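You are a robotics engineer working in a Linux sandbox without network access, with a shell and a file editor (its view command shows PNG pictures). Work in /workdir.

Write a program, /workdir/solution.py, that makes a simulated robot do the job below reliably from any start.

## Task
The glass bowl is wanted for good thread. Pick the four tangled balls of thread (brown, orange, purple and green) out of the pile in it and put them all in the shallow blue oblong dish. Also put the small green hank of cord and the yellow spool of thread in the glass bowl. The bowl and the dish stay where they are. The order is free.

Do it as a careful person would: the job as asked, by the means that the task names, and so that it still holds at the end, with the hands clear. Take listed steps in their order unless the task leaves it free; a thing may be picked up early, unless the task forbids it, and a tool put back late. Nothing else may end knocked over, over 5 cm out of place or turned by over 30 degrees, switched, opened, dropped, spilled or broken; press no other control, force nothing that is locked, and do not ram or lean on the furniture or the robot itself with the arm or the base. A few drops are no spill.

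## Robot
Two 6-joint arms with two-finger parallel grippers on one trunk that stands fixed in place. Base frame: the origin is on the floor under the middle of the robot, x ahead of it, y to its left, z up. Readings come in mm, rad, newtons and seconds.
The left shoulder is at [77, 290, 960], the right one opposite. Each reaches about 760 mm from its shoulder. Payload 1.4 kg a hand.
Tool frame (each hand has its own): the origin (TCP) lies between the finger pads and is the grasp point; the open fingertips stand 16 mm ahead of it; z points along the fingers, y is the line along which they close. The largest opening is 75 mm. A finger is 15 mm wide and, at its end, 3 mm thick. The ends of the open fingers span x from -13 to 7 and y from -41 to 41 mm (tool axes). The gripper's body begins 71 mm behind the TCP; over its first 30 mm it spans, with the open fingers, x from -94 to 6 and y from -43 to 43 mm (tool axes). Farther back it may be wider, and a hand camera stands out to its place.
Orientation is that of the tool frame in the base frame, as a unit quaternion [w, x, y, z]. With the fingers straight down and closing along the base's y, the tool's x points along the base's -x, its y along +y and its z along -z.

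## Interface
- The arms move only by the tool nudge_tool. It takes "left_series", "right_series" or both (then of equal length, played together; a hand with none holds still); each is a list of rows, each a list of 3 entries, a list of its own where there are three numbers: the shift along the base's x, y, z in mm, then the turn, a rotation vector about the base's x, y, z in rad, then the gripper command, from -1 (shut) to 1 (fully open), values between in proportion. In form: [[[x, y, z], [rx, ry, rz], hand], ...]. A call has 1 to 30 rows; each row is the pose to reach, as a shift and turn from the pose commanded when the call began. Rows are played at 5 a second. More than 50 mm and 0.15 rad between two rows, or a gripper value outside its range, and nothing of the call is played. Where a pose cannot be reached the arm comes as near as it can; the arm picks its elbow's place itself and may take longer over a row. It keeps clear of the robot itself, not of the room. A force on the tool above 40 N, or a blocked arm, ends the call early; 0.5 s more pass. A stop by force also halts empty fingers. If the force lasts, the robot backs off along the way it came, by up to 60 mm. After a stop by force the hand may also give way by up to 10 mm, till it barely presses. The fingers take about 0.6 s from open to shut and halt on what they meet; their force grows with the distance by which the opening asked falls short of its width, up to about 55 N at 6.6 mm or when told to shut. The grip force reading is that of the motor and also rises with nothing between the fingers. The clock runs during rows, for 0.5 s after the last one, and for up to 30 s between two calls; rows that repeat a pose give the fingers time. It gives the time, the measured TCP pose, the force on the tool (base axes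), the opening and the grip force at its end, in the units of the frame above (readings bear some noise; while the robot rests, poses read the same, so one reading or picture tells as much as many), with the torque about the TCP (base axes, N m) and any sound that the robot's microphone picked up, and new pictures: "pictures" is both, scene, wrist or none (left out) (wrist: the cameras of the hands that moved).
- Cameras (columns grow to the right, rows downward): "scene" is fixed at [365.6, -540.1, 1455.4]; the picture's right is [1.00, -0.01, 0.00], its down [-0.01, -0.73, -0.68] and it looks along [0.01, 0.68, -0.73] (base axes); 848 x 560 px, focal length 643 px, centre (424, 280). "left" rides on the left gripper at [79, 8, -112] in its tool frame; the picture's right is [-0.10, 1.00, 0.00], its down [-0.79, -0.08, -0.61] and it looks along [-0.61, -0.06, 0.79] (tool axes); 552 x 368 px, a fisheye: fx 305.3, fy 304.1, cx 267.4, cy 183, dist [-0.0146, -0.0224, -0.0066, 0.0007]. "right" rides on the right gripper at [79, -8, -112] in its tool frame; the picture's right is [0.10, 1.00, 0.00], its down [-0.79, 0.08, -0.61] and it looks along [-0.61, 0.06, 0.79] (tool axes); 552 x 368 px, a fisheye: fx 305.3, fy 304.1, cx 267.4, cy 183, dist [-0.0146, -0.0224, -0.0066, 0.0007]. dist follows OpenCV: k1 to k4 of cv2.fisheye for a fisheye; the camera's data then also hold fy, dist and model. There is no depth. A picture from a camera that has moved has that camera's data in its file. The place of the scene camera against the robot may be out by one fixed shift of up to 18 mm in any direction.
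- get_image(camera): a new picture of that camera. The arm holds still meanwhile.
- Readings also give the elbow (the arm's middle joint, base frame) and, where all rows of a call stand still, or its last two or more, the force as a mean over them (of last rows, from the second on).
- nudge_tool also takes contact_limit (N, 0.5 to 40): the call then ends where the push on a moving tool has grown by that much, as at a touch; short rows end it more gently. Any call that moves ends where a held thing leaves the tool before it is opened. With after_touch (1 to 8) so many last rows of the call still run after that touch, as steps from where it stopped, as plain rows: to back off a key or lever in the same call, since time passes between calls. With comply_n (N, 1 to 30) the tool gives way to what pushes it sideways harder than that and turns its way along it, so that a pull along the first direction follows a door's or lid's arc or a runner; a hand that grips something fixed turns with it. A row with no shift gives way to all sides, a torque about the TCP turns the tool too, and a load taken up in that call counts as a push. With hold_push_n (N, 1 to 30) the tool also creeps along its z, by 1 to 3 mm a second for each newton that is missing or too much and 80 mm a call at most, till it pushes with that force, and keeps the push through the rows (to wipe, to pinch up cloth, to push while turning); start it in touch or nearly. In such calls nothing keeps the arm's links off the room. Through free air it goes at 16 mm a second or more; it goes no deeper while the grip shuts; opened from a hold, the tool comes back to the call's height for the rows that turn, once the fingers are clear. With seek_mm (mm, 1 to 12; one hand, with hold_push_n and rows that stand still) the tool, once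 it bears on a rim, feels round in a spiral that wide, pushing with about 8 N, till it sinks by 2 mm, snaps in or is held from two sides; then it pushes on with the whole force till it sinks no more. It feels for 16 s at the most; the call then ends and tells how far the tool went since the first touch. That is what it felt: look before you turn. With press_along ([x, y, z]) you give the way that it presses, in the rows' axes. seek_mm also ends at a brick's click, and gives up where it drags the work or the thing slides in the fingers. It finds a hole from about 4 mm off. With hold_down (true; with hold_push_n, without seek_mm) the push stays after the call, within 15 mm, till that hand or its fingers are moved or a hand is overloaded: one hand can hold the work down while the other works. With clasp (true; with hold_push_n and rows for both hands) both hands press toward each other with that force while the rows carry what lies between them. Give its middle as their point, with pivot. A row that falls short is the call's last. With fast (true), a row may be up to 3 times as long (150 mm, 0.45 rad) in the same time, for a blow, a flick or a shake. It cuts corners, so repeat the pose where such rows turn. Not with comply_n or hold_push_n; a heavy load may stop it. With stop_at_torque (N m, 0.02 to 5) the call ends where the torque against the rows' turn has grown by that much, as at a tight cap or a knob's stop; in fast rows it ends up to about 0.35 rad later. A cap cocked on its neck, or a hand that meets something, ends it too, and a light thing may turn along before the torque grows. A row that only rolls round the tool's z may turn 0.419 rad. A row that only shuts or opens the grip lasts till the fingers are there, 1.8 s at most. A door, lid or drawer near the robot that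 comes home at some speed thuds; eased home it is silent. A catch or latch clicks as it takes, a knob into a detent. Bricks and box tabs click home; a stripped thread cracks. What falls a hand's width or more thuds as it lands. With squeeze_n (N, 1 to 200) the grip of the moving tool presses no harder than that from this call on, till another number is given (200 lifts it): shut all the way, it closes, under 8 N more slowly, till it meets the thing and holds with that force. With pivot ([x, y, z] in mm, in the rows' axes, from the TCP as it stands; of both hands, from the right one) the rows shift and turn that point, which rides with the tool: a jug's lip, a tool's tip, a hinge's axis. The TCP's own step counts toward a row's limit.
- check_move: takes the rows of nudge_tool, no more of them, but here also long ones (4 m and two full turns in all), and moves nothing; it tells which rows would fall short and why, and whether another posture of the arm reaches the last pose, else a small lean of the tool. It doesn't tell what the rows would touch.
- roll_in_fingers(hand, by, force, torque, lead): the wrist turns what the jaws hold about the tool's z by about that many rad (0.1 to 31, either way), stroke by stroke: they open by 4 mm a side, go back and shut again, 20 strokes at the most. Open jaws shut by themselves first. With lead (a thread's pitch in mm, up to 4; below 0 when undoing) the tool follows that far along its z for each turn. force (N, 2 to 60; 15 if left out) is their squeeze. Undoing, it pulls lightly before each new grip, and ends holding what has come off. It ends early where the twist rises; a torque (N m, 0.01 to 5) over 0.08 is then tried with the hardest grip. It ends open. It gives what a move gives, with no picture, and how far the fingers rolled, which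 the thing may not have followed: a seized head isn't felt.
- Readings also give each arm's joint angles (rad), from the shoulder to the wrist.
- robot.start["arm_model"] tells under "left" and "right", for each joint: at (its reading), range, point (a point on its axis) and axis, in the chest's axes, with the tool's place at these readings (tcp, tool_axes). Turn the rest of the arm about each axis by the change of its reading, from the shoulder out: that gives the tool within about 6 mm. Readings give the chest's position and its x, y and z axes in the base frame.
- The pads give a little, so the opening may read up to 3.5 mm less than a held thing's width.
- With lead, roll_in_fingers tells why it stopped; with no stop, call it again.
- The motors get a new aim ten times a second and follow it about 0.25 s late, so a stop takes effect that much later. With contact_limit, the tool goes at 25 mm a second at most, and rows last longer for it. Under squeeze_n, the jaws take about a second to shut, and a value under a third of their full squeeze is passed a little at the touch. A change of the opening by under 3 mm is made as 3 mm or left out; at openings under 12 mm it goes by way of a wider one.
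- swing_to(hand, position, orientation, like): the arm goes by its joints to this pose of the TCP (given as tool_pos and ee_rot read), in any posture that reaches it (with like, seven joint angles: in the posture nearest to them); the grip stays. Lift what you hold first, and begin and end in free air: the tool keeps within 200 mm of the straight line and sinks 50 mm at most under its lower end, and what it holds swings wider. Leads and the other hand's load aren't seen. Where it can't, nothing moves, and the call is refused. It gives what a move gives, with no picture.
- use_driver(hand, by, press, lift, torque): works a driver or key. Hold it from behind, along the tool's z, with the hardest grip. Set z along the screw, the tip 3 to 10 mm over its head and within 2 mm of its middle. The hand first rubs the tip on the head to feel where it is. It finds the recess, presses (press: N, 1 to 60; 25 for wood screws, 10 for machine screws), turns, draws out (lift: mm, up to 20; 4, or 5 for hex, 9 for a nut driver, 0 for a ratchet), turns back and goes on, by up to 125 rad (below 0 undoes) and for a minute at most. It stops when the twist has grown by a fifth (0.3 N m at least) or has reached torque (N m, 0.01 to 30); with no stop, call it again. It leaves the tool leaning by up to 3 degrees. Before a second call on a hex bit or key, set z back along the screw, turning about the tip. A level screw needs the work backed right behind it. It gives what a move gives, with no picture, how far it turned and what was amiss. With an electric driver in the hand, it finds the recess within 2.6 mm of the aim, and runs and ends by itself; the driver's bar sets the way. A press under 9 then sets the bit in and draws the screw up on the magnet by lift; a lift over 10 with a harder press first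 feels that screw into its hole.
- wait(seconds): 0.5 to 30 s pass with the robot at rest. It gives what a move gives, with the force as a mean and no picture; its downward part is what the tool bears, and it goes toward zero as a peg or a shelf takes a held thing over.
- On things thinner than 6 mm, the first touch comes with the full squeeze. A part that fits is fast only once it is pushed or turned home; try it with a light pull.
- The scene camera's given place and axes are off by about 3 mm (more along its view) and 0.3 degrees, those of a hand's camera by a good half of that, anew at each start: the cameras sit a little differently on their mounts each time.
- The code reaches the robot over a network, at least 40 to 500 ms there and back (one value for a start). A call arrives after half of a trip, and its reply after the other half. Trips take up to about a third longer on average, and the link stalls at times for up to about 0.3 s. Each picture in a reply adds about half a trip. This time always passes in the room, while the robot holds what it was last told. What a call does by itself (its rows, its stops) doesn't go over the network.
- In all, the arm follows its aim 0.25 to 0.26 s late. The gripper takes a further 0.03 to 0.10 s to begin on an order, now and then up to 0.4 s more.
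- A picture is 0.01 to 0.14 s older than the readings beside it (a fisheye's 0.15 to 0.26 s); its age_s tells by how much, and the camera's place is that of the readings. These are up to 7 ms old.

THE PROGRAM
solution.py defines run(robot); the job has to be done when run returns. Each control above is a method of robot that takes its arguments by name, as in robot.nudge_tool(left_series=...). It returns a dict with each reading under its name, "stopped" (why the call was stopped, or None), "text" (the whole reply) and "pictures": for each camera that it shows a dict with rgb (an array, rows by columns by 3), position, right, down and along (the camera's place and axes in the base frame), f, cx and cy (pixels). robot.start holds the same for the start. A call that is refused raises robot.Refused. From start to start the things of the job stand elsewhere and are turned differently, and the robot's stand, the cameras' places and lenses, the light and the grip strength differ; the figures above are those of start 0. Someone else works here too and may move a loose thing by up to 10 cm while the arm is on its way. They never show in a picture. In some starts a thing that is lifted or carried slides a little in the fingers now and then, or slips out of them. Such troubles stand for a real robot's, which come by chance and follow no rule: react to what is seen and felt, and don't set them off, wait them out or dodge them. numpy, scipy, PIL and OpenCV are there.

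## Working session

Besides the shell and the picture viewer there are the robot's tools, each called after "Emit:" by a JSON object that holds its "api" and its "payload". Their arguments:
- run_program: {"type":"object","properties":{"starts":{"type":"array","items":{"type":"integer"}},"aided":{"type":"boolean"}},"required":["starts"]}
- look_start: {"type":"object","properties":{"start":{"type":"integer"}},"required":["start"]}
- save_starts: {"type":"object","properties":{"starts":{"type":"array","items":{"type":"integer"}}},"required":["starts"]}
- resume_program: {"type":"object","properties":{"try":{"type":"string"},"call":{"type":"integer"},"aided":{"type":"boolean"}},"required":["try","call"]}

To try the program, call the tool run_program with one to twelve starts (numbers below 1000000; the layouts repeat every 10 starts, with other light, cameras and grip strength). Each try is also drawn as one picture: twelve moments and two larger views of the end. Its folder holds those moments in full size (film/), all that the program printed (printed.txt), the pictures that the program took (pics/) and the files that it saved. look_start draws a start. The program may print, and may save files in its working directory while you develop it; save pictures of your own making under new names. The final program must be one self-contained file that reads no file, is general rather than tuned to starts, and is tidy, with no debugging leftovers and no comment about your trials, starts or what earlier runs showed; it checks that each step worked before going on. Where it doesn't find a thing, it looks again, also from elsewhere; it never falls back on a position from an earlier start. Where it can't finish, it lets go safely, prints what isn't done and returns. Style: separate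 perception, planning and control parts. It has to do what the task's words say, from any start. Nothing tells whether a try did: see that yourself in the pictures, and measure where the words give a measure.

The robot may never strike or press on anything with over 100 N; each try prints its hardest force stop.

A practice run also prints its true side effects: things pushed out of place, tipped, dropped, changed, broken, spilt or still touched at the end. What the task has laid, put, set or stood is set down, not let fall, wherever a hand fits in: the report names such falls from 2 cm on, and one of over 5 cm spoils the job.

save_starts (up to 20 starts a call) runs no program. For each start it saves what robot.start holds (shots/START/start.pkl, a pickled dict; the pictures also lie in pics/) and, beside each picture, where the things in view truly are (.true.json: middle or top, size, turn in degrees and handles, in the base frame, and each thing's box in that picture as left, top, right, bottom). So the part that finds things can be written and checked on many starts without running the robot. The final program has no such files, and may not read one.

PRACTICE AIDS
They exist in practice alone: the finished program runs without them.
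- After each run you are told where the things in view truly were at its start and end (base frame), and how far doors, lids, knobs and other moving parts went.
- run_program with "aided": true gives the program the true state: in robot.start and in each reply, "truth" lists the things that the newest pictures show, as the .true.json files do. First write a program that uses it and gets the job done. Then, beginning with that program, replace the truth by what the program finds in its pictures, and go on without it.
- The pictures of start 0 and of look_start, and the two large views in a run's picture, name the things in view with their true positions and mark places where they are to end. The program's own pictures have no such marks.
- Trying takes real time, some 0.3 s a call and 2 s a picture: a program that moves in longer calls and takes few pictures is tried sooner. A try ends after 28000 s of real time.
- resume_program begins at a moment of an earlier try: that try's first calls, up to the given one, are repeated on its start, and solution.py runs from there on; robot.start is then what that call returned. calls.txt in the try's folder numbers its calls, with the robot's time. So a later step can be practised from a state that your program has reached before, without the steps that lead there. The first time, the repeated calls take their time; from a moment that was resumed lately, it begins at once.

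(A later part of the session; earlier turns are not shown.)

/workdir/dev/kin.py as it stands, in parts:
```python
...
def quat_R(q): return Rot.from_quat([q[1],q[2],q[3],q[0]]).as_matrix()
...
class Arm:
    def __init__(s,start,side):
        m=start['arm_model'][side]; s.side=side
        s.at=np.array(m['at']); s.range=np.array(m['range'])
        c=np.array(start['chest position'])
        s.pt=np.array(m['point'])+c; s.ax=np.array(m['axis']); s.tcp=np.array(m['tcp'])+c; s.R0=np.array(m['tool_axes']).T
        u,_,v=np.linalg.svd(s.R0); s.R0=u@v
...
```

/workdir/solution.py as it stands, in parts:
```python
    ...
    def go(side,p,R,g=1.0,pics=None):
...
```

View /workdir/dev/w.png

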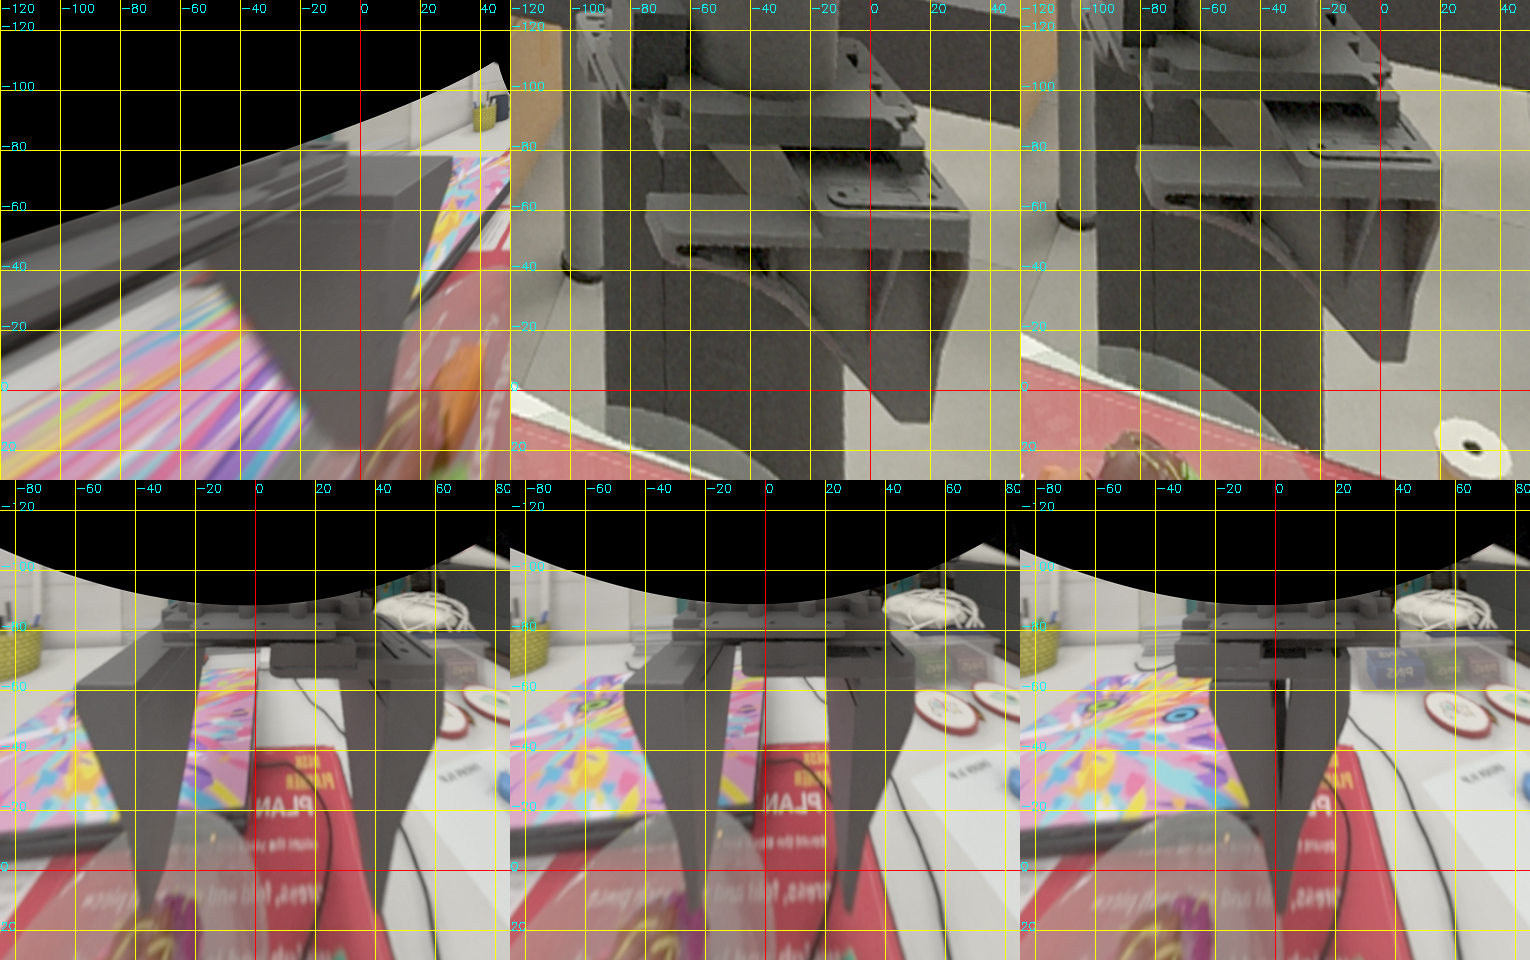

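```bash
cd /workdir; mkdir -p src; cat > src/a_head.py <<'E'
"""Clear the thread tangles from the glass bowl into the blue dish, then put the hank and the spool in the bowl.

Perception  registers every hand picture against the print on the desk, which gives the hand's true pose,
            and fits the known shapes of the things to the colours in several pictures.
Planning    searches hand poses that an arm can reach and that keep clear of a height map of the desk.
Control     moves the soft arms, grips and lets go.
The job     ties these together and checks each step before it goes on.

Lengths are in mm and angles in rad, in the base frame unless a name says otherwise.
"""
from dataclasses import dataclass, field

import cv2
import numpy as np
from scipy import ndimage, optimize, sparse
from scipy.sparse.linalg import spsolve
from scipy.spatial.transform import Rotation

SIDES = ("left", "right")
UP = np.array([0.0, 0.0, 1.0])
USUAL_DESK_HEIGHT = 740.0  # a first guess; the survey measures it


# ----------------------------------------------------------------------------------------------------------------------
# Geometry
# ----------------------------------------------------------------------------------------------------------------------

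def turn(rotation_vector):
    return Rotation.from_rotvec(rotation_vector).as_matrix()


def turn_vector(matrix):
    return Rotation.from_matrix(matrix).as_rotvec()


def turn_about(axis, angle):
    """Rotation matrices about one of the axes "x", "y", "z", for one angle or an array of them."""
    return turn(np.asarray(angle, float)[..., None] * np.eye(3)["xyz".index(axis)])


def unit(vector):
    return vector / np.maximum(np.linalg.norm(vector, axis=-1, keepdims=True), 1e-12)


def length(vector):
    return np.linalg.norm(vector, axis=-1)


def grid(*axes):
    """All combinations of the given values, one to a row."""
    return np.stack(np.meshgrid(*axes, indexing="ij"), -1).reshape(-1, len(axes)).astype(float)


def spread(reach, step):
    """Values from -reach to reach, zero among them."""
    count = int(round(reach / step))
    return np.arange(-count, count + 1) * float(step)


@dataclass
class Pose:
    """Place and axes (as columns) of a frame, or of a stack of frames."""
    place: np.ndarray
    axes: np.ndarray

    def __getitem__(self, index):
        return Pose(self.place[index], self.axes[index])

    def to_base(self, points):
        return points @ np.swapaxes(self.axes, -1, -2) + (self.place if self.place.ndim == 1 else self.place[:, None])

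    def to_own(self, points):
        return (points - self.place) @ self.axes

    def shifted(self, shift):
        return Pose(self.place + shift, self.axes)

    def corrected(self, error, about=None):
        """The pose after a small error (shift, rotation vector), which turns about its own place or about another."""
        rotation = turn(error[3:])
        about = self.place if about is None else about
        return Pose(about + error[:3] + (self.place - about) @ rotation.T, rotation @ self.axes)


# ----------------------------------------------------------------------------------------------------------------------
# The robot's build
# ----------------------------------------------------------------------------------------------------------------------

WIDEST_OPENING = 75.0
FINGERTIP = 16.0
# Cuts through a finger, in tool axes: z, least x, greatest x, thickness.
FINGER_CUTS = np.array([[16, -11, 6, 3], [0, -22, 8, 5], [-20, -38, 10, 10], [-35, -53, 11, 17],
                        [-45, -75, 12, 22], [-53, -94, 12, 26], [-75, -94, 12, 26]], float)
BODY_CORNERS = grid([-94, 8], [-43, 43], [-101, -69])
CAMERA_IN_TOOL = np.array([79.0, 0.0, -112.0])


def finger_points(opening, heights=FINGER_CUTS[:, 0], across=2):
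    """Points on both fingers in tool axes, indexed by finger and point."""
    least, greatest, thickness = (np.interp(-heights, -FINGER_CUTS[:, 0], FINGER_CUTS[:, k]) for k in (1, 2, 3))
    cut, share, outer = grid(np.arange(len(heights)), np.linspace(0, 1, across), [0, 1]).T
    cut = cut.astype(int)
    one = np.stack([least[cut] + share * (greatest - least)[cut], opening / 2 + outer * thickness[cut], heights[cut]], -1)
    return np.stack([one, one * [1, -1, 1]])


class Kinematics:
    """Closed-form kinematics of one arm, with its measures taken from the robot's own model.

    The six angles are: the arm's heading, the upper arm's rise, the elbow's bend, the wrist's pitch, its side swing
    and its roll. Each differs from the joint's reading only by its sign and zero.
    """
    POINTING_DOWN = np.diag([-1.0, 1.0, -1.0])

    def __init__(self, start, side):
        model = start["arm_model"][side]
        joints = [0, 1, 3, 4, 5, 6]
        chest = np.array(start["chest position"])
        points, axes = np.array(model["point"])[joints] + chest, np.array(model["axis"])[joints]
        tool = Pose(np.array(model["tcp"]) + chest, Rotation.from_matrix(np.transpose(model["tool_axes"])).as_matrix())
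        self.base = points[0, :2]
        self.shoulder = np.array([length(points[1, :2] - self.base), points[1, 2]])
        self.upper_arm, self.forearm = length(points[2] - points[1]), length(points[3] - points[2])
        wrist = points[5] + axes[5] * np.dot(points[4] - points[5], axes[5])
        self.wrist_link = length(wrist - points[3])
        self.wrist_in_tool = tool.to_own(wrist)

        now, _ = self.solve(tool)
        moved = self.pose(now + 0.01 * np.eye(6))
        signs = np.sign(np.sum(turn_vector(moved.axes @ tool.axes.T) * axes, -1))
        travel = np.array(model["range"])[joints] - np.array(model["at"])[joints, None]
        self.limits = np.sort(now[:, None] + signs[:, None] * travel, axis=1)

    def solve(self, tool):
        """The angles for tool poses, and by how much the arm is short of full stretch there."""
        wrist = tool.place + tool.axes @ self.wrist_in_tool
        out = wrist[..., :2] - self.base
        heading = np.arctan2(out[..., 1], out[..., 0])
        in_plane = turn_about("z", -heading) @ tool.axes
        pitch = np.arctan2(in_plane[..., 0, 2], -in_plane[..., 2, 2])
        swing = np.arcsin(np.clip(in_plane[..., 1, 2], -1, 1))
        rolled = turn_about("x", -swing) @ turn_about("y", pitch) @ in_plane @ self.POINTING_DOWN
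        roll = np.arctan2(rolled[..., 1, 0], rolled[..., 0, 0])
        ahead = length(out) - self.shoulder[0] - self.wrist_link * np.sin(pitch)
        above = wrist[..., 2] - self.shoulder[1] + self.wrist_link * np.cos(pitch)
        span, a, b = np.hypot(ahead, above), self.upper_arm, self.forearm
        rise = np.arctan2(above, ahead) + np.arccos(np.clip((a * a + span * span - b * b) / (2 * a * span), -1, 1))
        bend = np.arccos(np.clip((a * a + b * b - span * span) / (2 * a * b), -1, 1)) - np.pi
        return np.stack([heading, rise, bend, pitch - rise - bend, swing, roll], -1), a + b - span

    def pose(self, angles):
        heading, rise, bend, wrist_pitch, swing, roll = np.moveaxis(angles, -1, 0)
        pitch = rise + bend + wrist_pitch
        ahead = (self.shoulder[0] + self.upper_arm * np.cos(rise) + self.forearm * np.cos(rise + bend)
                 + self.wrist_link * np.sin(pitch))
        height = (self.shoulder[1] + self.upper_arm * np.sin(rise) + self.forearm * np.sin(rise + bend)
                  - self.wrist_link * np.cos(pitch))
        wrist = np.stack([self.base[0] + ahead * np.cos(heading), self.base[1] + ahead * np.sin(heading), height], -1)
        axes = self.tool_axes(heading, pitch, swing, roll)
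        return Pose(wrist - axes @ self.wrist_in_tool, axes)

    def tool_axes(self, heading, pitch, swing, roll):
        return (turn_about("z", heading) @ turn_about("y", -pitch) @ turn_about("x", swing) @ turn_about("z", roll)
                @ self.POINTING_DOWN)

    def heading_to(self, place):
        return np.arctan2(place[1] - self.base[1], place[0] - self.base[0])

    def leeway(self, tool):
        """How far tool poses lie inside the arm's range, in mm of stretch or the like for a joint's limit."""
        angles, slack = self.solve(tool)
        from_limits = np.minimum(angles - self.limits[:, 0], self.limits[:, 1] - angles).min(-1)
        return np.minimum(slack, 150 * from_limits)
E
cat > dev/t5.py <<'E'
import pickle,sys; sys.path.insert(0,'dev'); exec(open('src/a_head.py').read())
from kin import quat_R
np.set_printoptions(precision=2,suppress=True,linewidth=200)
log=pickle.load(open('runs/002_start0/log.pkl','rb'))
for s in SIDES:
    k=Kinematics(log[0],s); print(k.limits.T,k.wrist_in_tool,k.wrist_link,k.upper_arm,k.forearm,k.shoulder)
    for r in log[::6]:
        P=Pose(np.array(r[s+'_tool_pos']),quat_R(r[s+'_ee_rot'])); g,sl=k.solve(P); Q=k.pose(g)
        q=np.array(r[s+'_joint angles'])[[0,1,3,4,5,6]]
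        print(g,sl.round(),np.abs(Q.place-P.place).max().round(3),np.abs(Q.axes-P.axes).max().round(4),g+q,g-q)
E
python3 dev/t5.py | cut -c1-190 | sed -n '1,6p;11,13p;18,20p'
```

```text
[[-3.02 -0.49 -2.81 -0.21 -1.54 -2.06]
 [ 2.58  3.11  0.21  2.87  1.54  2.06]] [ -44.07    0.05 -166.33] 73.99899345101306 264.01615480875404 252.18140296223277 [ 19.97 959.9 ]
[-0.51  1.35 -1.32 -0.04  0.01  0.51] 108.0 0.0 0.0 [0.   1.57 0.24 1.33 1.59 1.02] [-1.03  1.13 -2.88 -1.41 -1.57 -0.  ]
[-0.42  0.73 -0.94  0.55 -0.03  0.97] 56.0 0.0 0.0 [0.   1.57 0.25 1.33 1.51 1.94] [-0.84 -0.11 -2.12 -0.22 -1.57 -0.  ]
[-0.5   0.75 -0.89  0.58 -0.   -0.  ] 50.0 0.0 0.0 [ 0.    1.57  0.24  1.33  1.57 -0.  ] [-0.99 -0.06 -2.02 -0.18 -1.57  0.  ]
[-0.36  0.85 -1.08  0.4   0.02 -0.72] 74.0 0.0 0.0 [ 0.    1.57  0.24  1.33  1.6  -1.44] [-0.73  0.14 -2.41 -0.52 -1.57  0.  ]
[[-2.58 -0.49 -2.81 -0.21 -1.54 -2.06]
 [ 3.02  3.11  0.21  2.87  1.54  2.06]] [ -43.99    0.01 -166.24] 73.99736728838484 264.05035504615404 252.24262129941482 [ 19.95 959.9 ]
[ 0.75  1.32 -1.28 -0.03 -0.   -0.75] 102.0 0.0 0.0 [ 1.5   1.57  0.24  1.33  1.57 -0.  ] [-0.    1.07 -2.8  -1.4  -1.58 -1.49]
[ 0.37  0.61 -0.78  0.16  0.   -0.  ] 38.0 0.0 0.0 [ 0.75  1.57  0.24  1.33  1.57 -0.  ] [-0.   -0.35 -1.79 -1.   -1.57 -0.  ]
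[ 0.56  0.75 -1.05  0.8   0.05 -1.67] 69.0 0.0 0.0 [1.13 1.57 0.24 1.33 1.57 0.  ] [-0.   -0.06 -2.34  0.26 -1.48 -3.34]
[ 0.45  0.88 -1.17  0.46 -0.02  0.72] 86.0 0.0 0.0 [ 0.89  1.57  0.24  1.33  1.57 -0.  ] [ 0.    0.18 -2.58 -0.4  -1.6   1.43]
```

```bash
cd /workdir; cat > src/b_view.py <<'E'


# ----------------------------------------------------------------------------------------------------------------------
# Perception: pictures, and where they were taken from
# ----------------------------------------------------------------------------------------------------------------------

class View:
    """A picture with its lens and its camera's pose. A hand's picture also has the tool's pose as it was read."""

    def __init__(self, picture, tool=None):
        self.rgb = np.ascontiguousarray(picture["rgb"])
        self.grey = self.rgb.astype(np.float32) @ np.float32([0.15, 0.55, 0.30])
        self.focal = np.array([picture["f"], picture.get("fy", picture["f"])], float)
        self.middle = np.array([picture["cx"], picture["cy"]], float)
        self.fisheye = np.array(picture["dist"], float) if picture.get("model") == "fisheye" else None
        axes = Rotation.from_matrix(np.transpose([picture["right"], picture["down"], picture["along"]])).as_matrix()
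        self.given = Pose(np.array(picture["position"], float), axes)
        self.tool = tool
        self.free = np.ones(self.grey.shape, np.float32)  # 0 where the robot is in the way
        self.colours = {}
        self.correct(np.zeros(6))

    def correct(self, error):
        self.error = np.array(error, float)
        self.pose = self.pose_with(self.error)

    def pose_with(self, error):
        return self.given.corrected(error, None if self.tool is None else self.tool.place)

    def _bent(self, angle):
        square = angle * angle
        k = self.fisheye
        return 1 + square * (k[0] + square * (k[1] + square * (k[2] + square * k[3])))

    def project(self, points, error=None):
        own = (self.pose if error is None else self.pose_with(error)).to_own(points)
        if self.fisheye is None:
            return own[..., :2] / np.maximum(own[..., 2:], 1e-3) * self.focal + self.middle
        off_axis = np.hypot(own[..., 0], own[..., 1]) + 1e-9
        angle = np.minimum(np.arctan2(off_axis, own[..., 2]), 1.35)
        return own[..., :2] * (angle * self._bent(angle) / off_axis)[..., None] * self.focal + self.middle

    def rays(self, pixels):
        flat = (np.asarray(pixels, float) - self.middle) / self.focal
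        radius = length(flat) + 1e-12
        angle = np.arctan(radius)
        if self.fisheye is not None:
            for _ in range(10):
                angle = np.minimum(radius / self._bent(angle), 1.35)
        own = np.concatenate([flat * (np.sin(angle) / radius)[..., None], np.cos(angle)[..., None]], -1)
        return own @ self.pose.axes.T

    def at_height(self, pixels, height):
        rays = self.rays(pixels)
        return self.pose.place + rays * ((height - self.pose.place[2]) / np.minimum(rays[..., 2], -1e-3))[..., None]

    def sample(self, image, points):
        """The values of an image of this view at the places of points; zero outside it."""
        return sample_pixels(image, self.project(points))

    def sees(self, points, margin=0.0):
        """Whether the level squares about these points are in plain view."""
        corners = points[:, None] + margin * grid([-1, 0, 1], [-1, 0, 1], [0])
        return self.sample(self.free, corners).min(-1) > 0.99

    def coarseness(self, points):
        """The mm of a level surface that one pixel covers at these points."""
        away = points - self.pose.place
        return length(away) / self.focal[0] / np.sqrt(np.maximum(-unit(away)[..., 2], 1e-3))

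    def block(self, points, margin_px):
        """Mark the convex hull of these points as hidden by the robot."""
        if self.pose.to_own(points)[:, 2].min() > 5:
            pixels = np.clip(self.project(points), -4000, 4000).astype(np.int32)
            hull = cv2.convexHull(pixels)
            cv2.fillConvexPoly(self.free, hull, 0)
            cv2.polylines(self.free, [hull], True, 0, 2 * margin_px)

    def block_gripper(self, tool, opening, margin_px):
        for upper, lower in zip(FINGER_CUTS[1:, 0], FINGER_CUTS[:-1, 0]):
            for finger in finger_points(opening, np.array([upper, lower])):
                self.block(tool.to_base(finger), margin_px)
        for side in (-1, 1):
            self.block(tool.to_base(grid([-94, 12], [0, side * (opening / 2 + 26)], [-80, -62])), margin_px)
        self.block(tool.to_base(BODY_CORNERS), 3 * margin_px)

    def block_link(self, one_end, other_end, radius):
        around = radius * unit(grid([-1, 0, 1], [-1, 0, 1], [-1, 0, 1]))
        self.block(np.vstack([one_end + around, other_end + around]), 3)


def sample_pixels(image, pixels):
    flat = pixels.reshape(-1, 2).astype(np.float32)
    padded = np.zeros((len(flat) // 1024 + 1, 1024, 2), np.float32)
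    padded.reshape(-1, 2)[:len(flat)] = flat
    values = cv2.remap(image, padded, None, cv2.INTER_LINEAR)
    return values.reshape((-1,) + image.shape[2:])[:len(flat)].reshape(pixels.shape[:-1] + image.shape[2:])


class Plan:
    """A level grid over the desk; its rows run along x and its columns along y."""

    def __init__(self, low, high, step):
        self.low, self.step = np.array(low, float), float(step)
        self.xy = np.stack(np.meshgrid(*(np.arange(a, b, step) for a, b in zip(low, high)), indexing="ij"), -1)
        self.shape = self.xy.shape[:2]

    @classmethod
    def of_desk(cls, step):
        return cls((320.0, -440.0), (840.0, 480.0), step)

    @classmethod
    def around(cls, place, reach, step):
        return cls(np.array(place[:2]) - reach, np.array(place[:2]) + reach + step / 2, step)

    def points(self, height):
        return np.concatenate([self.xy, np.full(self.shape + (1,), height)], -1)

    def cells(self, points):
        return (points[..., :2] - self.low) / self.step

    def places(self, cells):
        return self.low + self.step * np.asarray(cells, float)


def hue_saturation_value(rgb):
    """Hue in degrees; saturation and value from 0 to 1."""
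    return np.moveaxis(cv2.cvtColor(rgb.astype(np.float32) / 255, cv2.COLOR_RGB2HSV), -1, 0)


def level_patches(view, centres, half, step):
    """Squares of a picture, redrawn as if seen from straight above."""
    offsets = step * np.arange(-half, half + 1)
    points = centres[:, None] + grid(offsets, offsets, [0])
    patches = view.sample(view.grey, points).reshape(len(centres), len(offsets), len(offsets))
    return ndimage.gaussian_filter(patches, (0, 0.8, 0.8))


def match_patches(view, points, sources, half, search, step, least_likeness=0.65):
    """Find in a view the level patches that other views show at these points: (which points, their pixels)."""
    templates = np.zeros((len(points), 2 * half + 1, 2 * half + 1), np.float32)
    for source in set(sources):
        own = sources == source
        templates[own] = level_patches(source, points[own], half, step)
    found, shifts = [], []
    for index, window in enumerate(level_patches(view, points, half + search, step)):
        likeness = cv2.matchTemplate(window, templates[index], cv2.TM_CCOEFF_NORMED)
        i, j = np.unravel_index(np.argmax(likeness), likeness.shape)
        if likeness[i, j] >= least_likeness and 0 < i < 2 * search and 0 < j < 2 * search:
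            lines = np.array([likeness[i - 1:i + 2, j], likeness[i, j - 1:j + 2]])
            fraction = 0.5 * (lines[:, 0] - lines[:, 2]) / np.minimum(lines @ [1, -2, 1], -1e-6)
            found.append(index)
            shifts.append([*(step * (np.array([i, j]) - search + fraction)), 0.0])
    found = np.array(found, int)
    return found, view.project(points[found] + np.reshape(shifts, (-1, 3)))


def pixel_slopes(view, points):
    """How the pixels of points change with the six parts of the view's error."""
    steps = np.diag([0.1, 0.1, 0.1, 1e-4, 1e-4, 1e-4])
    here = view.project(points)
    return np.stack([(view.project(points, view.error + step) - here) / step.sum() for step in steps], -1)


def pose_spread(shift, degrees):
    return np.array([shift] * 3 + [np.radians(degrees)] * 3)


class DeskMap:
    """Marks of the print on the desk, each with its place and the picture that shows it best.

    The readings of a hand are off by some degrees. A picture that is registered against these marks tells its
    camera's true pose, and with it the hand's.
    """
    PASSES = ((9, 18, 2.0, 3.0), (10, 4, 1.5, 1.5), (11, 3, 1.0, 1.0))  # half a patch, search, mm a cell, pixels
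    FEWEST_MARKS = 10

    def __init__(self, scene, height):
        self.height = height
        self.scene = scene
        self.points = self._corners(scene, 12.0, self._on_mat(scene))
        self.sources = np.full(len(self.points), scene)
        self.on_mat = np.ones(len(self.points), bool)

    def _on_mat(self, view):
        """Where the plan of the desk shows the red mat with its white print, and nothing of another colour."""
        hue, saturation, value = hue_saturation_value(view.sample(view.rgb, Plan.of_desk(1.5).points(self.height)))
        red = ((hue > 336) | (hue < 10)) & (saturation > 0.27)
        other = (hue > 16) & (hue < 330) & (saturation > 0.35) & (value > 0.24)
        return (ndimage.uniform_filter(1.0 * red, 25) > 0.12) & (ndimage.uniform_filter(1.0 * other, 25) < 0.04)

    def _corners(self, view, spacing, allowed=True):
        plan = Plan.of_desk(1.5)
        points = plan.points(self.height)
        free = ndimage.minimum_filter(view.sample(view.free, points), 19) > 0.99
        mask = (free & allowed & (view.coarseness(points) < 2.6)).astype(np.uint8)
        grey = cv2.GaussianBlur(view.sample(view.grey, points), (0, 0), 1.0)
        corners = cv2.goodFeaturesToTrack(grey, 300, 0.01, spacing / plan.step, mask=mask, blockSize=11)
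        cells = np.zeros((0, 2)) if corners is None else corners[:, 0, ::-1]
        return np.column_stack([plan.places(cells), np.full(len(cells), self.height)])

    def _match(self, view, half, search, step, most):
        usable = np.flatnonzero(view.sees(self.points, 8.0) & (view.coarseness(self.points) < 3.0) & (self.sources != view))
        usable = usable[np.argsort(view.coarseness(self.points[usable]))[:most]]
        if len(usable) == 0:
            return usable, np.zeros((0, 2))
        found, pixels = match_patches(view, self.points[usable], self.sources[usable], half, search, step)
        return usable[found], pixels

    def register(self, view, doubt):
        """Correct a view's error, whose present value is a guess with this much doubt. Tells whether that worked."""
        guess = view.error.copy()
        for number, (half, search, step, tolerance) in enumerate(self.PASSES):
            marks, pixels = self._match(view, half, search, step, 260)
            if len(marks) < self.FEWEST_MARKS:
                view.correct(guess)
                return False
            points = self.points[marks]
            first = view.error if number else self._consensus(view, points, pixels, doubt)
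            fit = optimize.least_squares(
                lambda error: np.append((view.project(points, error) - pixels) / tolerance, (error - guess) / doubt / 2),
                first, loss="cauchy", x_scale=doubt)
            view.correct(fit.x)
        agreeing = np.sum(length(view.project(points) - pixels) < 1.5)
        if agreeing < max(self.FEWEST_MARKS, 0.4 * len(marks)) or np.abs((view.error - guess) / doubt).max() > 5:
            view.correct(guess)
            return False
        return True

    @staticmethod
    def _consensus(view, points, pixels, doubt):
        """The error that most matches agree on, tried from many threes of them."""
        slopes, misses = pixel_slopes(view, points) * doubt, pixels - view.project(points)
        threes = np.random.default_rng(0).integers(len(points), size=(800, 3))
        a, b = slopes[threes].reshape(-1, 6, 6) / 2, misses[threes].reshape(-1, 6, 1) / 2
        trials = np.linalg.solve(a.transpose(0, 2, 1) @ a + np.eye(6), a.transpose(0, 2, 1) @ b)[..., 0]
        left = length(np.einsum("nij,tj->tni", slopes, trials) - misses)
        support = np.exp(-0.5 * (left / 4) ** 2).sum(1) - 0.2 * np.sum(trials ** 2, 1)
        return view.error + doubt * trials[np.argmax(support)]

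    def extend(self, hand_views):
        """Add the marks that registered hand views show at any height, and adjust all views and marks together."""
        views = [self.scene] + hand_views
        for view in hand_views:
            self._add_marks(view, [other for other in views if other is not view])
        for _ in range(2):
            sightings = [self._sightings(view) for view in views]
            self._adjust(views, sightings)
        self._keep_best(views, sightings)

    def _add_marks(self, view, others):
        fresh = self._corners(view, 14.0)
        if len(fresh) == 0:
            return
        pixels = view.project(fresh)
        heights = self.height + np.arange(-4.0, 45.0)
        ladders = view.at_height(pixels[:, None], heights[None])
        votes = np.zeros(ladders.shape[:2])
        for other in others:
            middle = ladders[:, len(heights) // 3]
            usable = np.flatnonzero(other.sees(middle, 8.0) & (length(other.pose.place - view.pose.place) > 60))
            if len(usable):
                found, seen = match_patches(other, middle[usable], np.full(len(usable), view), 8, 14, 2.0, 0.75)
                misses = length(other.project(ladders[usable[found]]) - seen[:, None])
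                votes[usable[found]] += np.exp(-0.5 * (misses / 1.5) ** 2)
        points = ladders[np.arange(len(fresh)), votes.argmax(1)][votes.max(1) > 0.75]
        points = points[length(points[:, None] - self.points).min(1, initial=np.inf) > 9]
        self.points = np.vstack([self.points, points])
        self.sources = np.append(self.sources, np.full(len(points), view))
        self.on_mat = np.append(self.on_mat, np.zeros(len(points), bool))

    def _sightings(self, view):
        marks, pixels = self._match(view, 10, 4, 1.2, len(self.points))
        own = np.flatnonzero(self.sources == view)
        return np.append(marks, own), np.vstack([pixels, view.project(self.points[own])])

    def _adjust(self, views, sightings):
        """Robust least squares over the views' errors, the marks' places and the mat's height."""
        count = len(self.points)
        first_mark, size = 6 * len(views), 6 * len(views) + 3 * count + 1
        doubt = np.concatenate([pose_spread(10, 0.3) if view.tool is None else pose_spread(6, 5) for view in views])
        mat = np.flatnonzero(self.on_mat)
        for _ in range(8):
            blocks = [(np.arange(first_mark)[:, None], 1 / doubt[:, None],
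                       -np.concatenate([view.error for view in views]) / doubt)]
            for number, (view, (marks, pixels)) in enumerate(zip(views, sightings)):
                points = self.points[marks]
                misses, slopes = pixels - view.project(points), pixel_slopes(view, points)
                weight = 1 / np.sqrt(0.5 ** 2 + length(misses) ** 2 / 2)
                columns = np.hstack([np.tile(6 * number + np.arange(6), (len(marks), 1)),
                                     first_mark + 3 * marks[:, None] + np.arange(3)])
                slopes = np.concatenate([slopes, -slopes[..., :3]], -1) * weight[:, None, None]
                blocks.append((np.repeat(columns, 2, 0), slopes.reshape(-1, 9), (misses * weight[:, None]).ravel()))
            off_mat = self.height - self.points[mat, 2]
            weight = 1 / np.sqrt(1.0 + off_mat ** 2)
            blocks.append((np.column_stack([first_mark + 3 * mat + 2, np.full(len(mat), size - 1)]),
                           weight[:, None] * [1, -1], weight * off_mat))
            matrix = sparse.vstack([
                sparse.csr_matrix((values.ravel(), columns.ravel(), columns.shape[1] * np.arange(len(columns) + 1)),
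                                  (len(columns), size)) for columns, values, _ in blocks])
            change = spsolve((matrix.T @ matrix + 1e-3 * sparse.identity(size)).tocsc(),
                             matrix.T @ np.concatenate([block[2] for block in blocks]))
            for number, view in enumerate(views):
                view.correct(view.error + change[6 * number:6 * number + 6])
            self.points = self.points + change[first_mark:-1].reshape(-1, 3)
            self.height += change[-1]

    def _keep_best(self, views, sightings):
        """Drop the marks that the views disagree on; take each of the others from its sharpest view."""
        good, bad = np.zeros((2, len(self.points)), int)
        finest = np.full(len(self.points), np.inf)
        for view, (marks, pixels) in zip(views, sightings):
            fits = length(view.project(self.points[marks]) - pixels) < 1.0
            good[marks[fits]] += 1
            bad[marks[~fits]] += 1
            marks = marks[fits & view.sees(self.points[marks], 14.0)]
            coarseness = view.coarseness(self.points[marks])
            finer = coarseness < finest[marks]
            self.sources[marks[finer]], finest[marks[finer]] = view, coarseness[finer]
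        keep = (good >= 2 + bad) & np.isfinite(finest)
        self.points, self.sources, self.on_mat = self.points[keep], self.sources[keep], self.on_mat[keep]


class HandError:
    """Learns from registered pictures how far a hand truly is from its reading, posture by posture.

    It is a Gaussian process: offsets of the joints, a fixed offset of the whole arm, and a smooth remainder.
    """
    SMOOTH_OVER = np.array([0.5, 0.3, 0.4, 0.5, 0.5, 1.2])

    def __init__(self, kinematics):
        self.kinematics = kinematics
        self.angles, self.errors = np.zeros((0, 6)), np.zeros((0, 6))

    def learn(self, tool, error):
        self.angles = np.vstack([self.angles, self.kinematics.solve(tool)[0]])[-30:]
        self.errors = np.vstack([self.errors, error])[-30:]

    def at(self, tool):
        if len(self.angles) == 0:
            return np.zeros(6)
        angles = np.vstack([self.angles, self.kinematics.solve(tool)[0]])
        here, moved = self.kinematics.pose(angles), self.kinematics.pose(angles[:, None] + 1e-3 * np.eye(6))
        turns = turn_vector((moved.axes @ here.axes[:, None].swapaxes(-1, -2)).reshape(-1, 3, 3)).reshape(-1, 6, 3)
        slopes = np.concatenate([moved.place - here.place[:, None], turns], -1).swapaxes(1, 2).reshape(-1, 6) / 1e-3
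        closeness = np.exp(-0.5 * length((angles[:, None] - angles) / self.SMOOTH_OVER) ** 2)
        covariance = (np.radians(1.0) ** 2 * slopes @ slopes.T
                      + np.kron(np.ones_like(closeness), np.diag(pose_spread(15, 4) ** 2))
                      + np.kron(closeness, np.diag(pose_spread(3, 0.6) ** 2))
                      + np.kron(np.eye(len(angles)), np.diag(pose_spread(0.8, 0.25) ** 2)))
        return covariance[-6:, :-6] @ np.linalg.solve(covariance[:-6, :-6], self.errors.ravel())
E
cat > dev/t6.py <<'E'
import pickle,sys,time; sys.path.insert(0,'dev')
for f in('a_head','b_view'): exec(open(f'src/{f}.py').read())
from kin import quat_R
np.set_printoptions(precision=1,suppress=True,linewidth=200)
log=pickle.load(open('runs/002_start0/log.pkl','rb'))
def hv(r,s):
    P=Pose(np.array(r[s+'_tool_pos']),quat_R(r[s+'_ee_rot'])); v=View(r['pictures'][s],P); v.block_gripper(P,r[s+'_opening'],4); return v
t=time.time()
sc=View(log[0]['pictures']['scene']); M=DeskMap(sc,740.); print(len(M.points))
vs=[hv(log[i],s) for i,s in((10,'left'),(18,'left'),(14,'left'),(28,'right'),(34,'right'))]
print([M.register(v,pose_spread(12,3.5)) for v in vs],time.time()-t)
M.extend(vs); print(len(M.points),M.height,sc.error[:3],np.degrees(sc.error[3:]),time.time()-t)
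print(np.histogram(M.points[:,2],np.arange(730,790,2)))
H={s:HandError(Kinematics(log[0],s)) for s in SIDES}
for i,r in enumerate(log):
    for s in SIDES:
        if s in r.get('pictures',{}):
            v=hv(r,s); g=H[s].at(v.tool); v.correct(g); t=time.time(); ok=M.register(v,pose_spread(12,3.5) if not len(H[s].angles) else pose_spread(6,1.5))
            m,p=M._match(v,11,3,1.,260); e=length(v.project(M.points[m])-p)
            print(i,s,ok,v.error[:3],np.degrees(v.error[3:]),'miss',(v.error-g)[:3],np.degrees((v.error-g)[3:]),len(m),(e<1.5).sum(),np.median(e).round(2),round(time.time()-t,2))
            if ok: H[s].learn(v.tool,v.error)
v=vs[0]; im=v.rgb.copy(); im[v.free<.5]//=2; im[...,2][v.free<.5]+=80
for u in v.project(M.points): cv2.circle(im,tuple(int(a) for a in u),2,(0,255,0),-1)
cv2.imwrite('dev/w.png',im[...,::-1])
E
python3 dev/t6.py
```

```text
92
[True, True, True, True, True] 0.36958956718444824
217 738.6029205347712 [-9.  -2.1 -1.7] [-0.  -0.3  0.1] 1.579742193222046
(array([  0,   1,   1,   8, 104,   7,   1,   3,   3,   1,   1,   0,   1,   3,   0,   0,   0,  13,  44,  20,   1,   0,   2,   1,   1,   0,   1,   0,   0]), array([730, 732, 734, 736, 738, 740, 742, 744, 746, 748, 750, 752, 754, 756, 758, 760, 762, 764, 766, 768, 770, 772, 774, 776, 778, 780, 782, 784, 786, 788]))
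0 left False [0. 0. 0.] [0. 0. 0.] miss [0. 0. 0.] [0. 0. 0.] 2 1 1.21 0.11
0 right True [ 7.5 -4.1 -2.7] [-3.2 -0.1  0.5] miss [ 7.5 -4.1 -2.7] [-3.2 -0.1  0.5] 31 31 0.31 0.07
2 left True [-0.9  0.2  2.4] [ 1.6 -5.5 -3. ] miss [-0.9  0.2  2.4] [ 1.6 -5.5 -3. ] 136 134 0.28 0.24Traceback (most recent call last):
  File "/workdir/dev/t6.py", line 18, in <module>
    v=hv(r,s); g=H[s].at(v.tool); v.correct(g); t=time.time(); ok=M.register(v,pose_spread(12,3.5) if not len(H[s].angles) else pose_spread(6,1.5))
                 ~~~~~~~^^^^^^^^
  File "<string>", line 343, in at
  File "<string>", line 159, in pose
  File "<string>", line 163, in tool_axes
  File "<string>", line 38, in turn_about
  File "<string>", line 29, in turn
  File "scipy/spatial/transform/_rotation.pyx", line 1280, in scipy.spatial.transform._rotation.Rotation.from_rotvec
ValueError: Expected `rot_vec` to have shape (3,) or (N, 3), got (2, 6, 3)
```

View /workdir/dev/w.png

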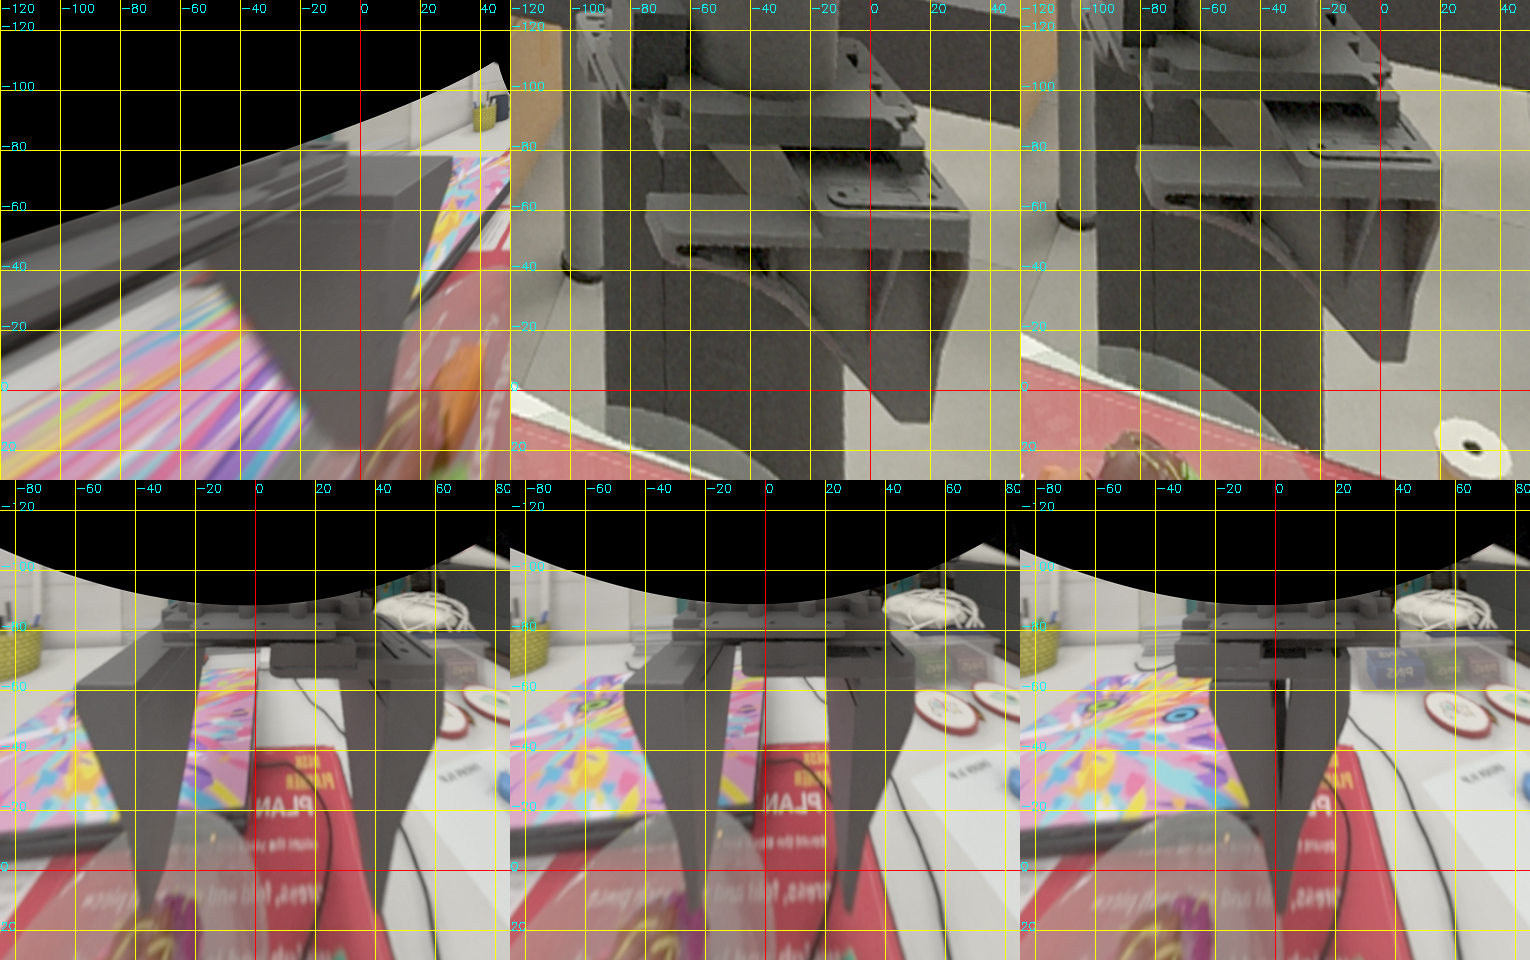

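```bash
cd /workdir; python3 - <<'E'
import re
p='src/a_head.py'; s=open(p).read()
s=s.replace('''    return Rotation.from_rotvec(rotation_vector).as_matrix()
''','''    vectors = np.asarray(rotation_vector, float)
    return Rotation.from_rotvec(vectors.reshape(-1, 3)).as_matrix().reshape(vectors.shape + (3,))
''').replace('''    return Rotation.from_matrix(matrix).as_rotvec()
''','''    return Rotation.from_matrix(matrix.reshape(-1, 3, 3)).as_rotvec().reshape(matrix.shape[:-1])
''')
open(p,'w').write(s)
p='src/b_view.py'; s=open(p).read()
s=s.replace('''turn_vector((moved.axes @ here.axes[:, None].swapaxes(-1, -2)).reshape(-1, 3, 3)).reshape(-1, 6, 3)''','''turn_vector(moved.axes @ here.axes[:, None].swapaxes(-1, -2))''')
s=s.replace('''    PASSES = ((9, 18, 2.0, 3.0), (10, 4, 1.5, 1.5), (11, 3, 1.0, 1.0))  # half a patch, search, mm a cell, pixels
''','')
s=s.replace('''        for number, (half, search, step, tolerance) in enumerate(self.PASSES):
''','''        widest = int(doubt[0] + 330 * doubt[3])
        passes = ((10, widest, 2.0, 3.0), (10, 5, 1.5, 1.5), (11, 3, 1.0, 1.0))  # half a patch, search, mm, pixels
        for number, (half, search, step, tolerance) in enumerate(passes):
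''')
open(p,'w').write(s)
E
python3 dev/t6.py
```

```text
92
[True, True, True, True, True] 0.47010040283203125
224 738.515596075588 [-8.4 -1.8 -1. ] [-0.1 -0.2  0.1] 1.6823902130126953
(array([  0,   1,   3,  16, 101,   6,   2,   3,   4,   1,   2,   1,   1,   3,   0,   0,   0,  16,  39,  21,   1,   0,   1,   0,   1,   0,   1,   0,   0]), array([730, 732, 734, 736, 738, 740, 742, 744, 746, 748, 750, 752, 754, 756, 758, 760, 762, 764, 766, 768, 770, 772, 774, 776, 778, 780, 782, 784, 786, 788]))
0 left True [-0.6  2.3 -1.1] [ 0.7 -5.  -3.8] miss [-0.6  2.3 -1.1] [ 0.7 -5.  -3.8] 56 56 0.34 0.16
0 right True [ 7.6 -0.9 -2.8] [-3.6 -0.1  0.2] miss [ 7.6 -0.9 -2.8] [-3.6 -0.1  0.2] 33 33 0.37 0.09
2 left True [-0.8  0.2  2.5] [ 1.6 -5.4 -3. ] miss [-0.4 -1.5  2.6] [ 0.9 -0.5  0.7] 138 136 0.27 0.21
4 left True [-1.5  2.1  5.8] [ 1.9 -5.5 -1.7] miss [-1.1  2.4  2.6] [ 0.5 -0.2  1.3] 138 132 0.29 0.21
6 left True [-4.1 -1.   2.5] [ 2.2 -5.3 -2.7] miss [-2.9 -2.3 -1.1] [ 0.4  0.1 -0.3] 114 106 0.31 0.17
8 left True [-4.6 -2.   2.1] [ 2. -5. -3.] miss [-0.3 -0.5  0. ] [ 0.1  0.2 -0.1] 98 92 0.21 0.15
10 left True [-5.7 -2.   4.5] [ 2.4 -5.2 -2.3] miss [-1.7 -1.2  1.8] [0.4 0.  0.4] 125 124 0.15 0.17
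12 left True [-0.8  1.9  5. ] [ 1.8 -5.5 -2.1] miss [0.8 1.2 0.5] [-0.1  0.   0.2] 139 129 0.32 0.21
14 left True [ 0.5 -1.   7.5] [ 1.2 -5.6 -2.5] miss [ 0.1 -1.8  1.5] [-0.3 -0.2 -0.2] 109 108 0.12 0.16
16 left True [ 1.  -3.5  9.4] [ 1.2 -5.2 -2.8] miss [ 1.  -0.6  1.8] [0.1 0.3 0.1] 60 53 0.28 0.11
18 left True [0.9 0.6 4. ] [ 1.8 -5.1 -3.4] miss [-0.5 -0.4 -1. ] [ 0.2  0.1 -0.6] 76 74 0.08 0.13
20 left True [-2.6  2.6  0.2] [ 2.5 -4.6 -3.4] miss [ 0.4  1.6 -1.1] [ 0.2  0.3 -0.3] 120 115 0.33 0.18
22 left True [ 0.6  4.2 -0.7] [ 1.2 -5.  -3.6] miss [ 0.8  2.7 -0.6] [-0.4 -0.   0.1] 37 34 0.35 0.08
24 left True [-3.1 -0.1  4.4] [ 1.5 -5.8 -1.3] miss [ 0.3  0.8 -1.3] [ 0.1 -0.1  0.3] 74 69 0.35 0.16
26 left True [ 0.3  9.3 -3.5] [ 1.3 -4.9 -4.1] miss [ 0.7  4.5 -2.9] [-0.3 -0.2 -0.5] 34 34 0.31 0.08
28 right True [ 3.6  3.6 -2.8] [-2.8  0.7  0.3] miss [-3.2  5.   0.2] [0.7 0.7 0.1] 73 71 0.12 0.14
30 right True [ 3.6  4.1 -2.8] [-2.7  0.9  0.4] miss [0.6 1.  0.2] [0.1 0.2 0.1] 46 45 0.27 0.09
32 right True [ 1.4  3.6 -6.6] [-2.9  1.7  0.2] miss [-2.1  0.3 -3.1] [-0.1  0.9 -0.1] 66 62 0.27 0.1
34 right True [  4.2  -0.  -12.9] [-3.1  1.1 -1.3] miss [ 0.6 -2.8 -3.2] [-0.   0.1 -1. ] 128 125 0.13 0.19
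36 right True [  3.1   1.8 -12.8] [-3.4  1.2 -0.8] miss [-0.9  1.5 -0.2] [-0.2  0.2  0.1] 71 66 0.37 0.13
38 right True [  4.5  -1.1 -12.2] [-3.   1.1 -1.2] miss [-0.6 -0.6 -1.5] [ 0.2  0.4 -0.1] 97 91 0.28 0.19
40 right True [ 5.5 -0.5 -9.5] [-3.1  0.9 -0.7] miss [ 0.9 -0.7  0.2] [ 0.2  0.4 -0. ] 65 64 0.39 0.12
42 right True [ 3.2  2.9 -3.4] [-2.7  1.3  0.1] miss [0.1 2.2 1.8] [0.2 0.1 0.3] 49 48 0.26 0.08
44 right True [ 4.3  4.7 -1.3] [-2.4  1.5  0.2] miss [-0.1  2.4  0.5] [0.2 0.1 0.1] 47 47 0.27 0.08
```

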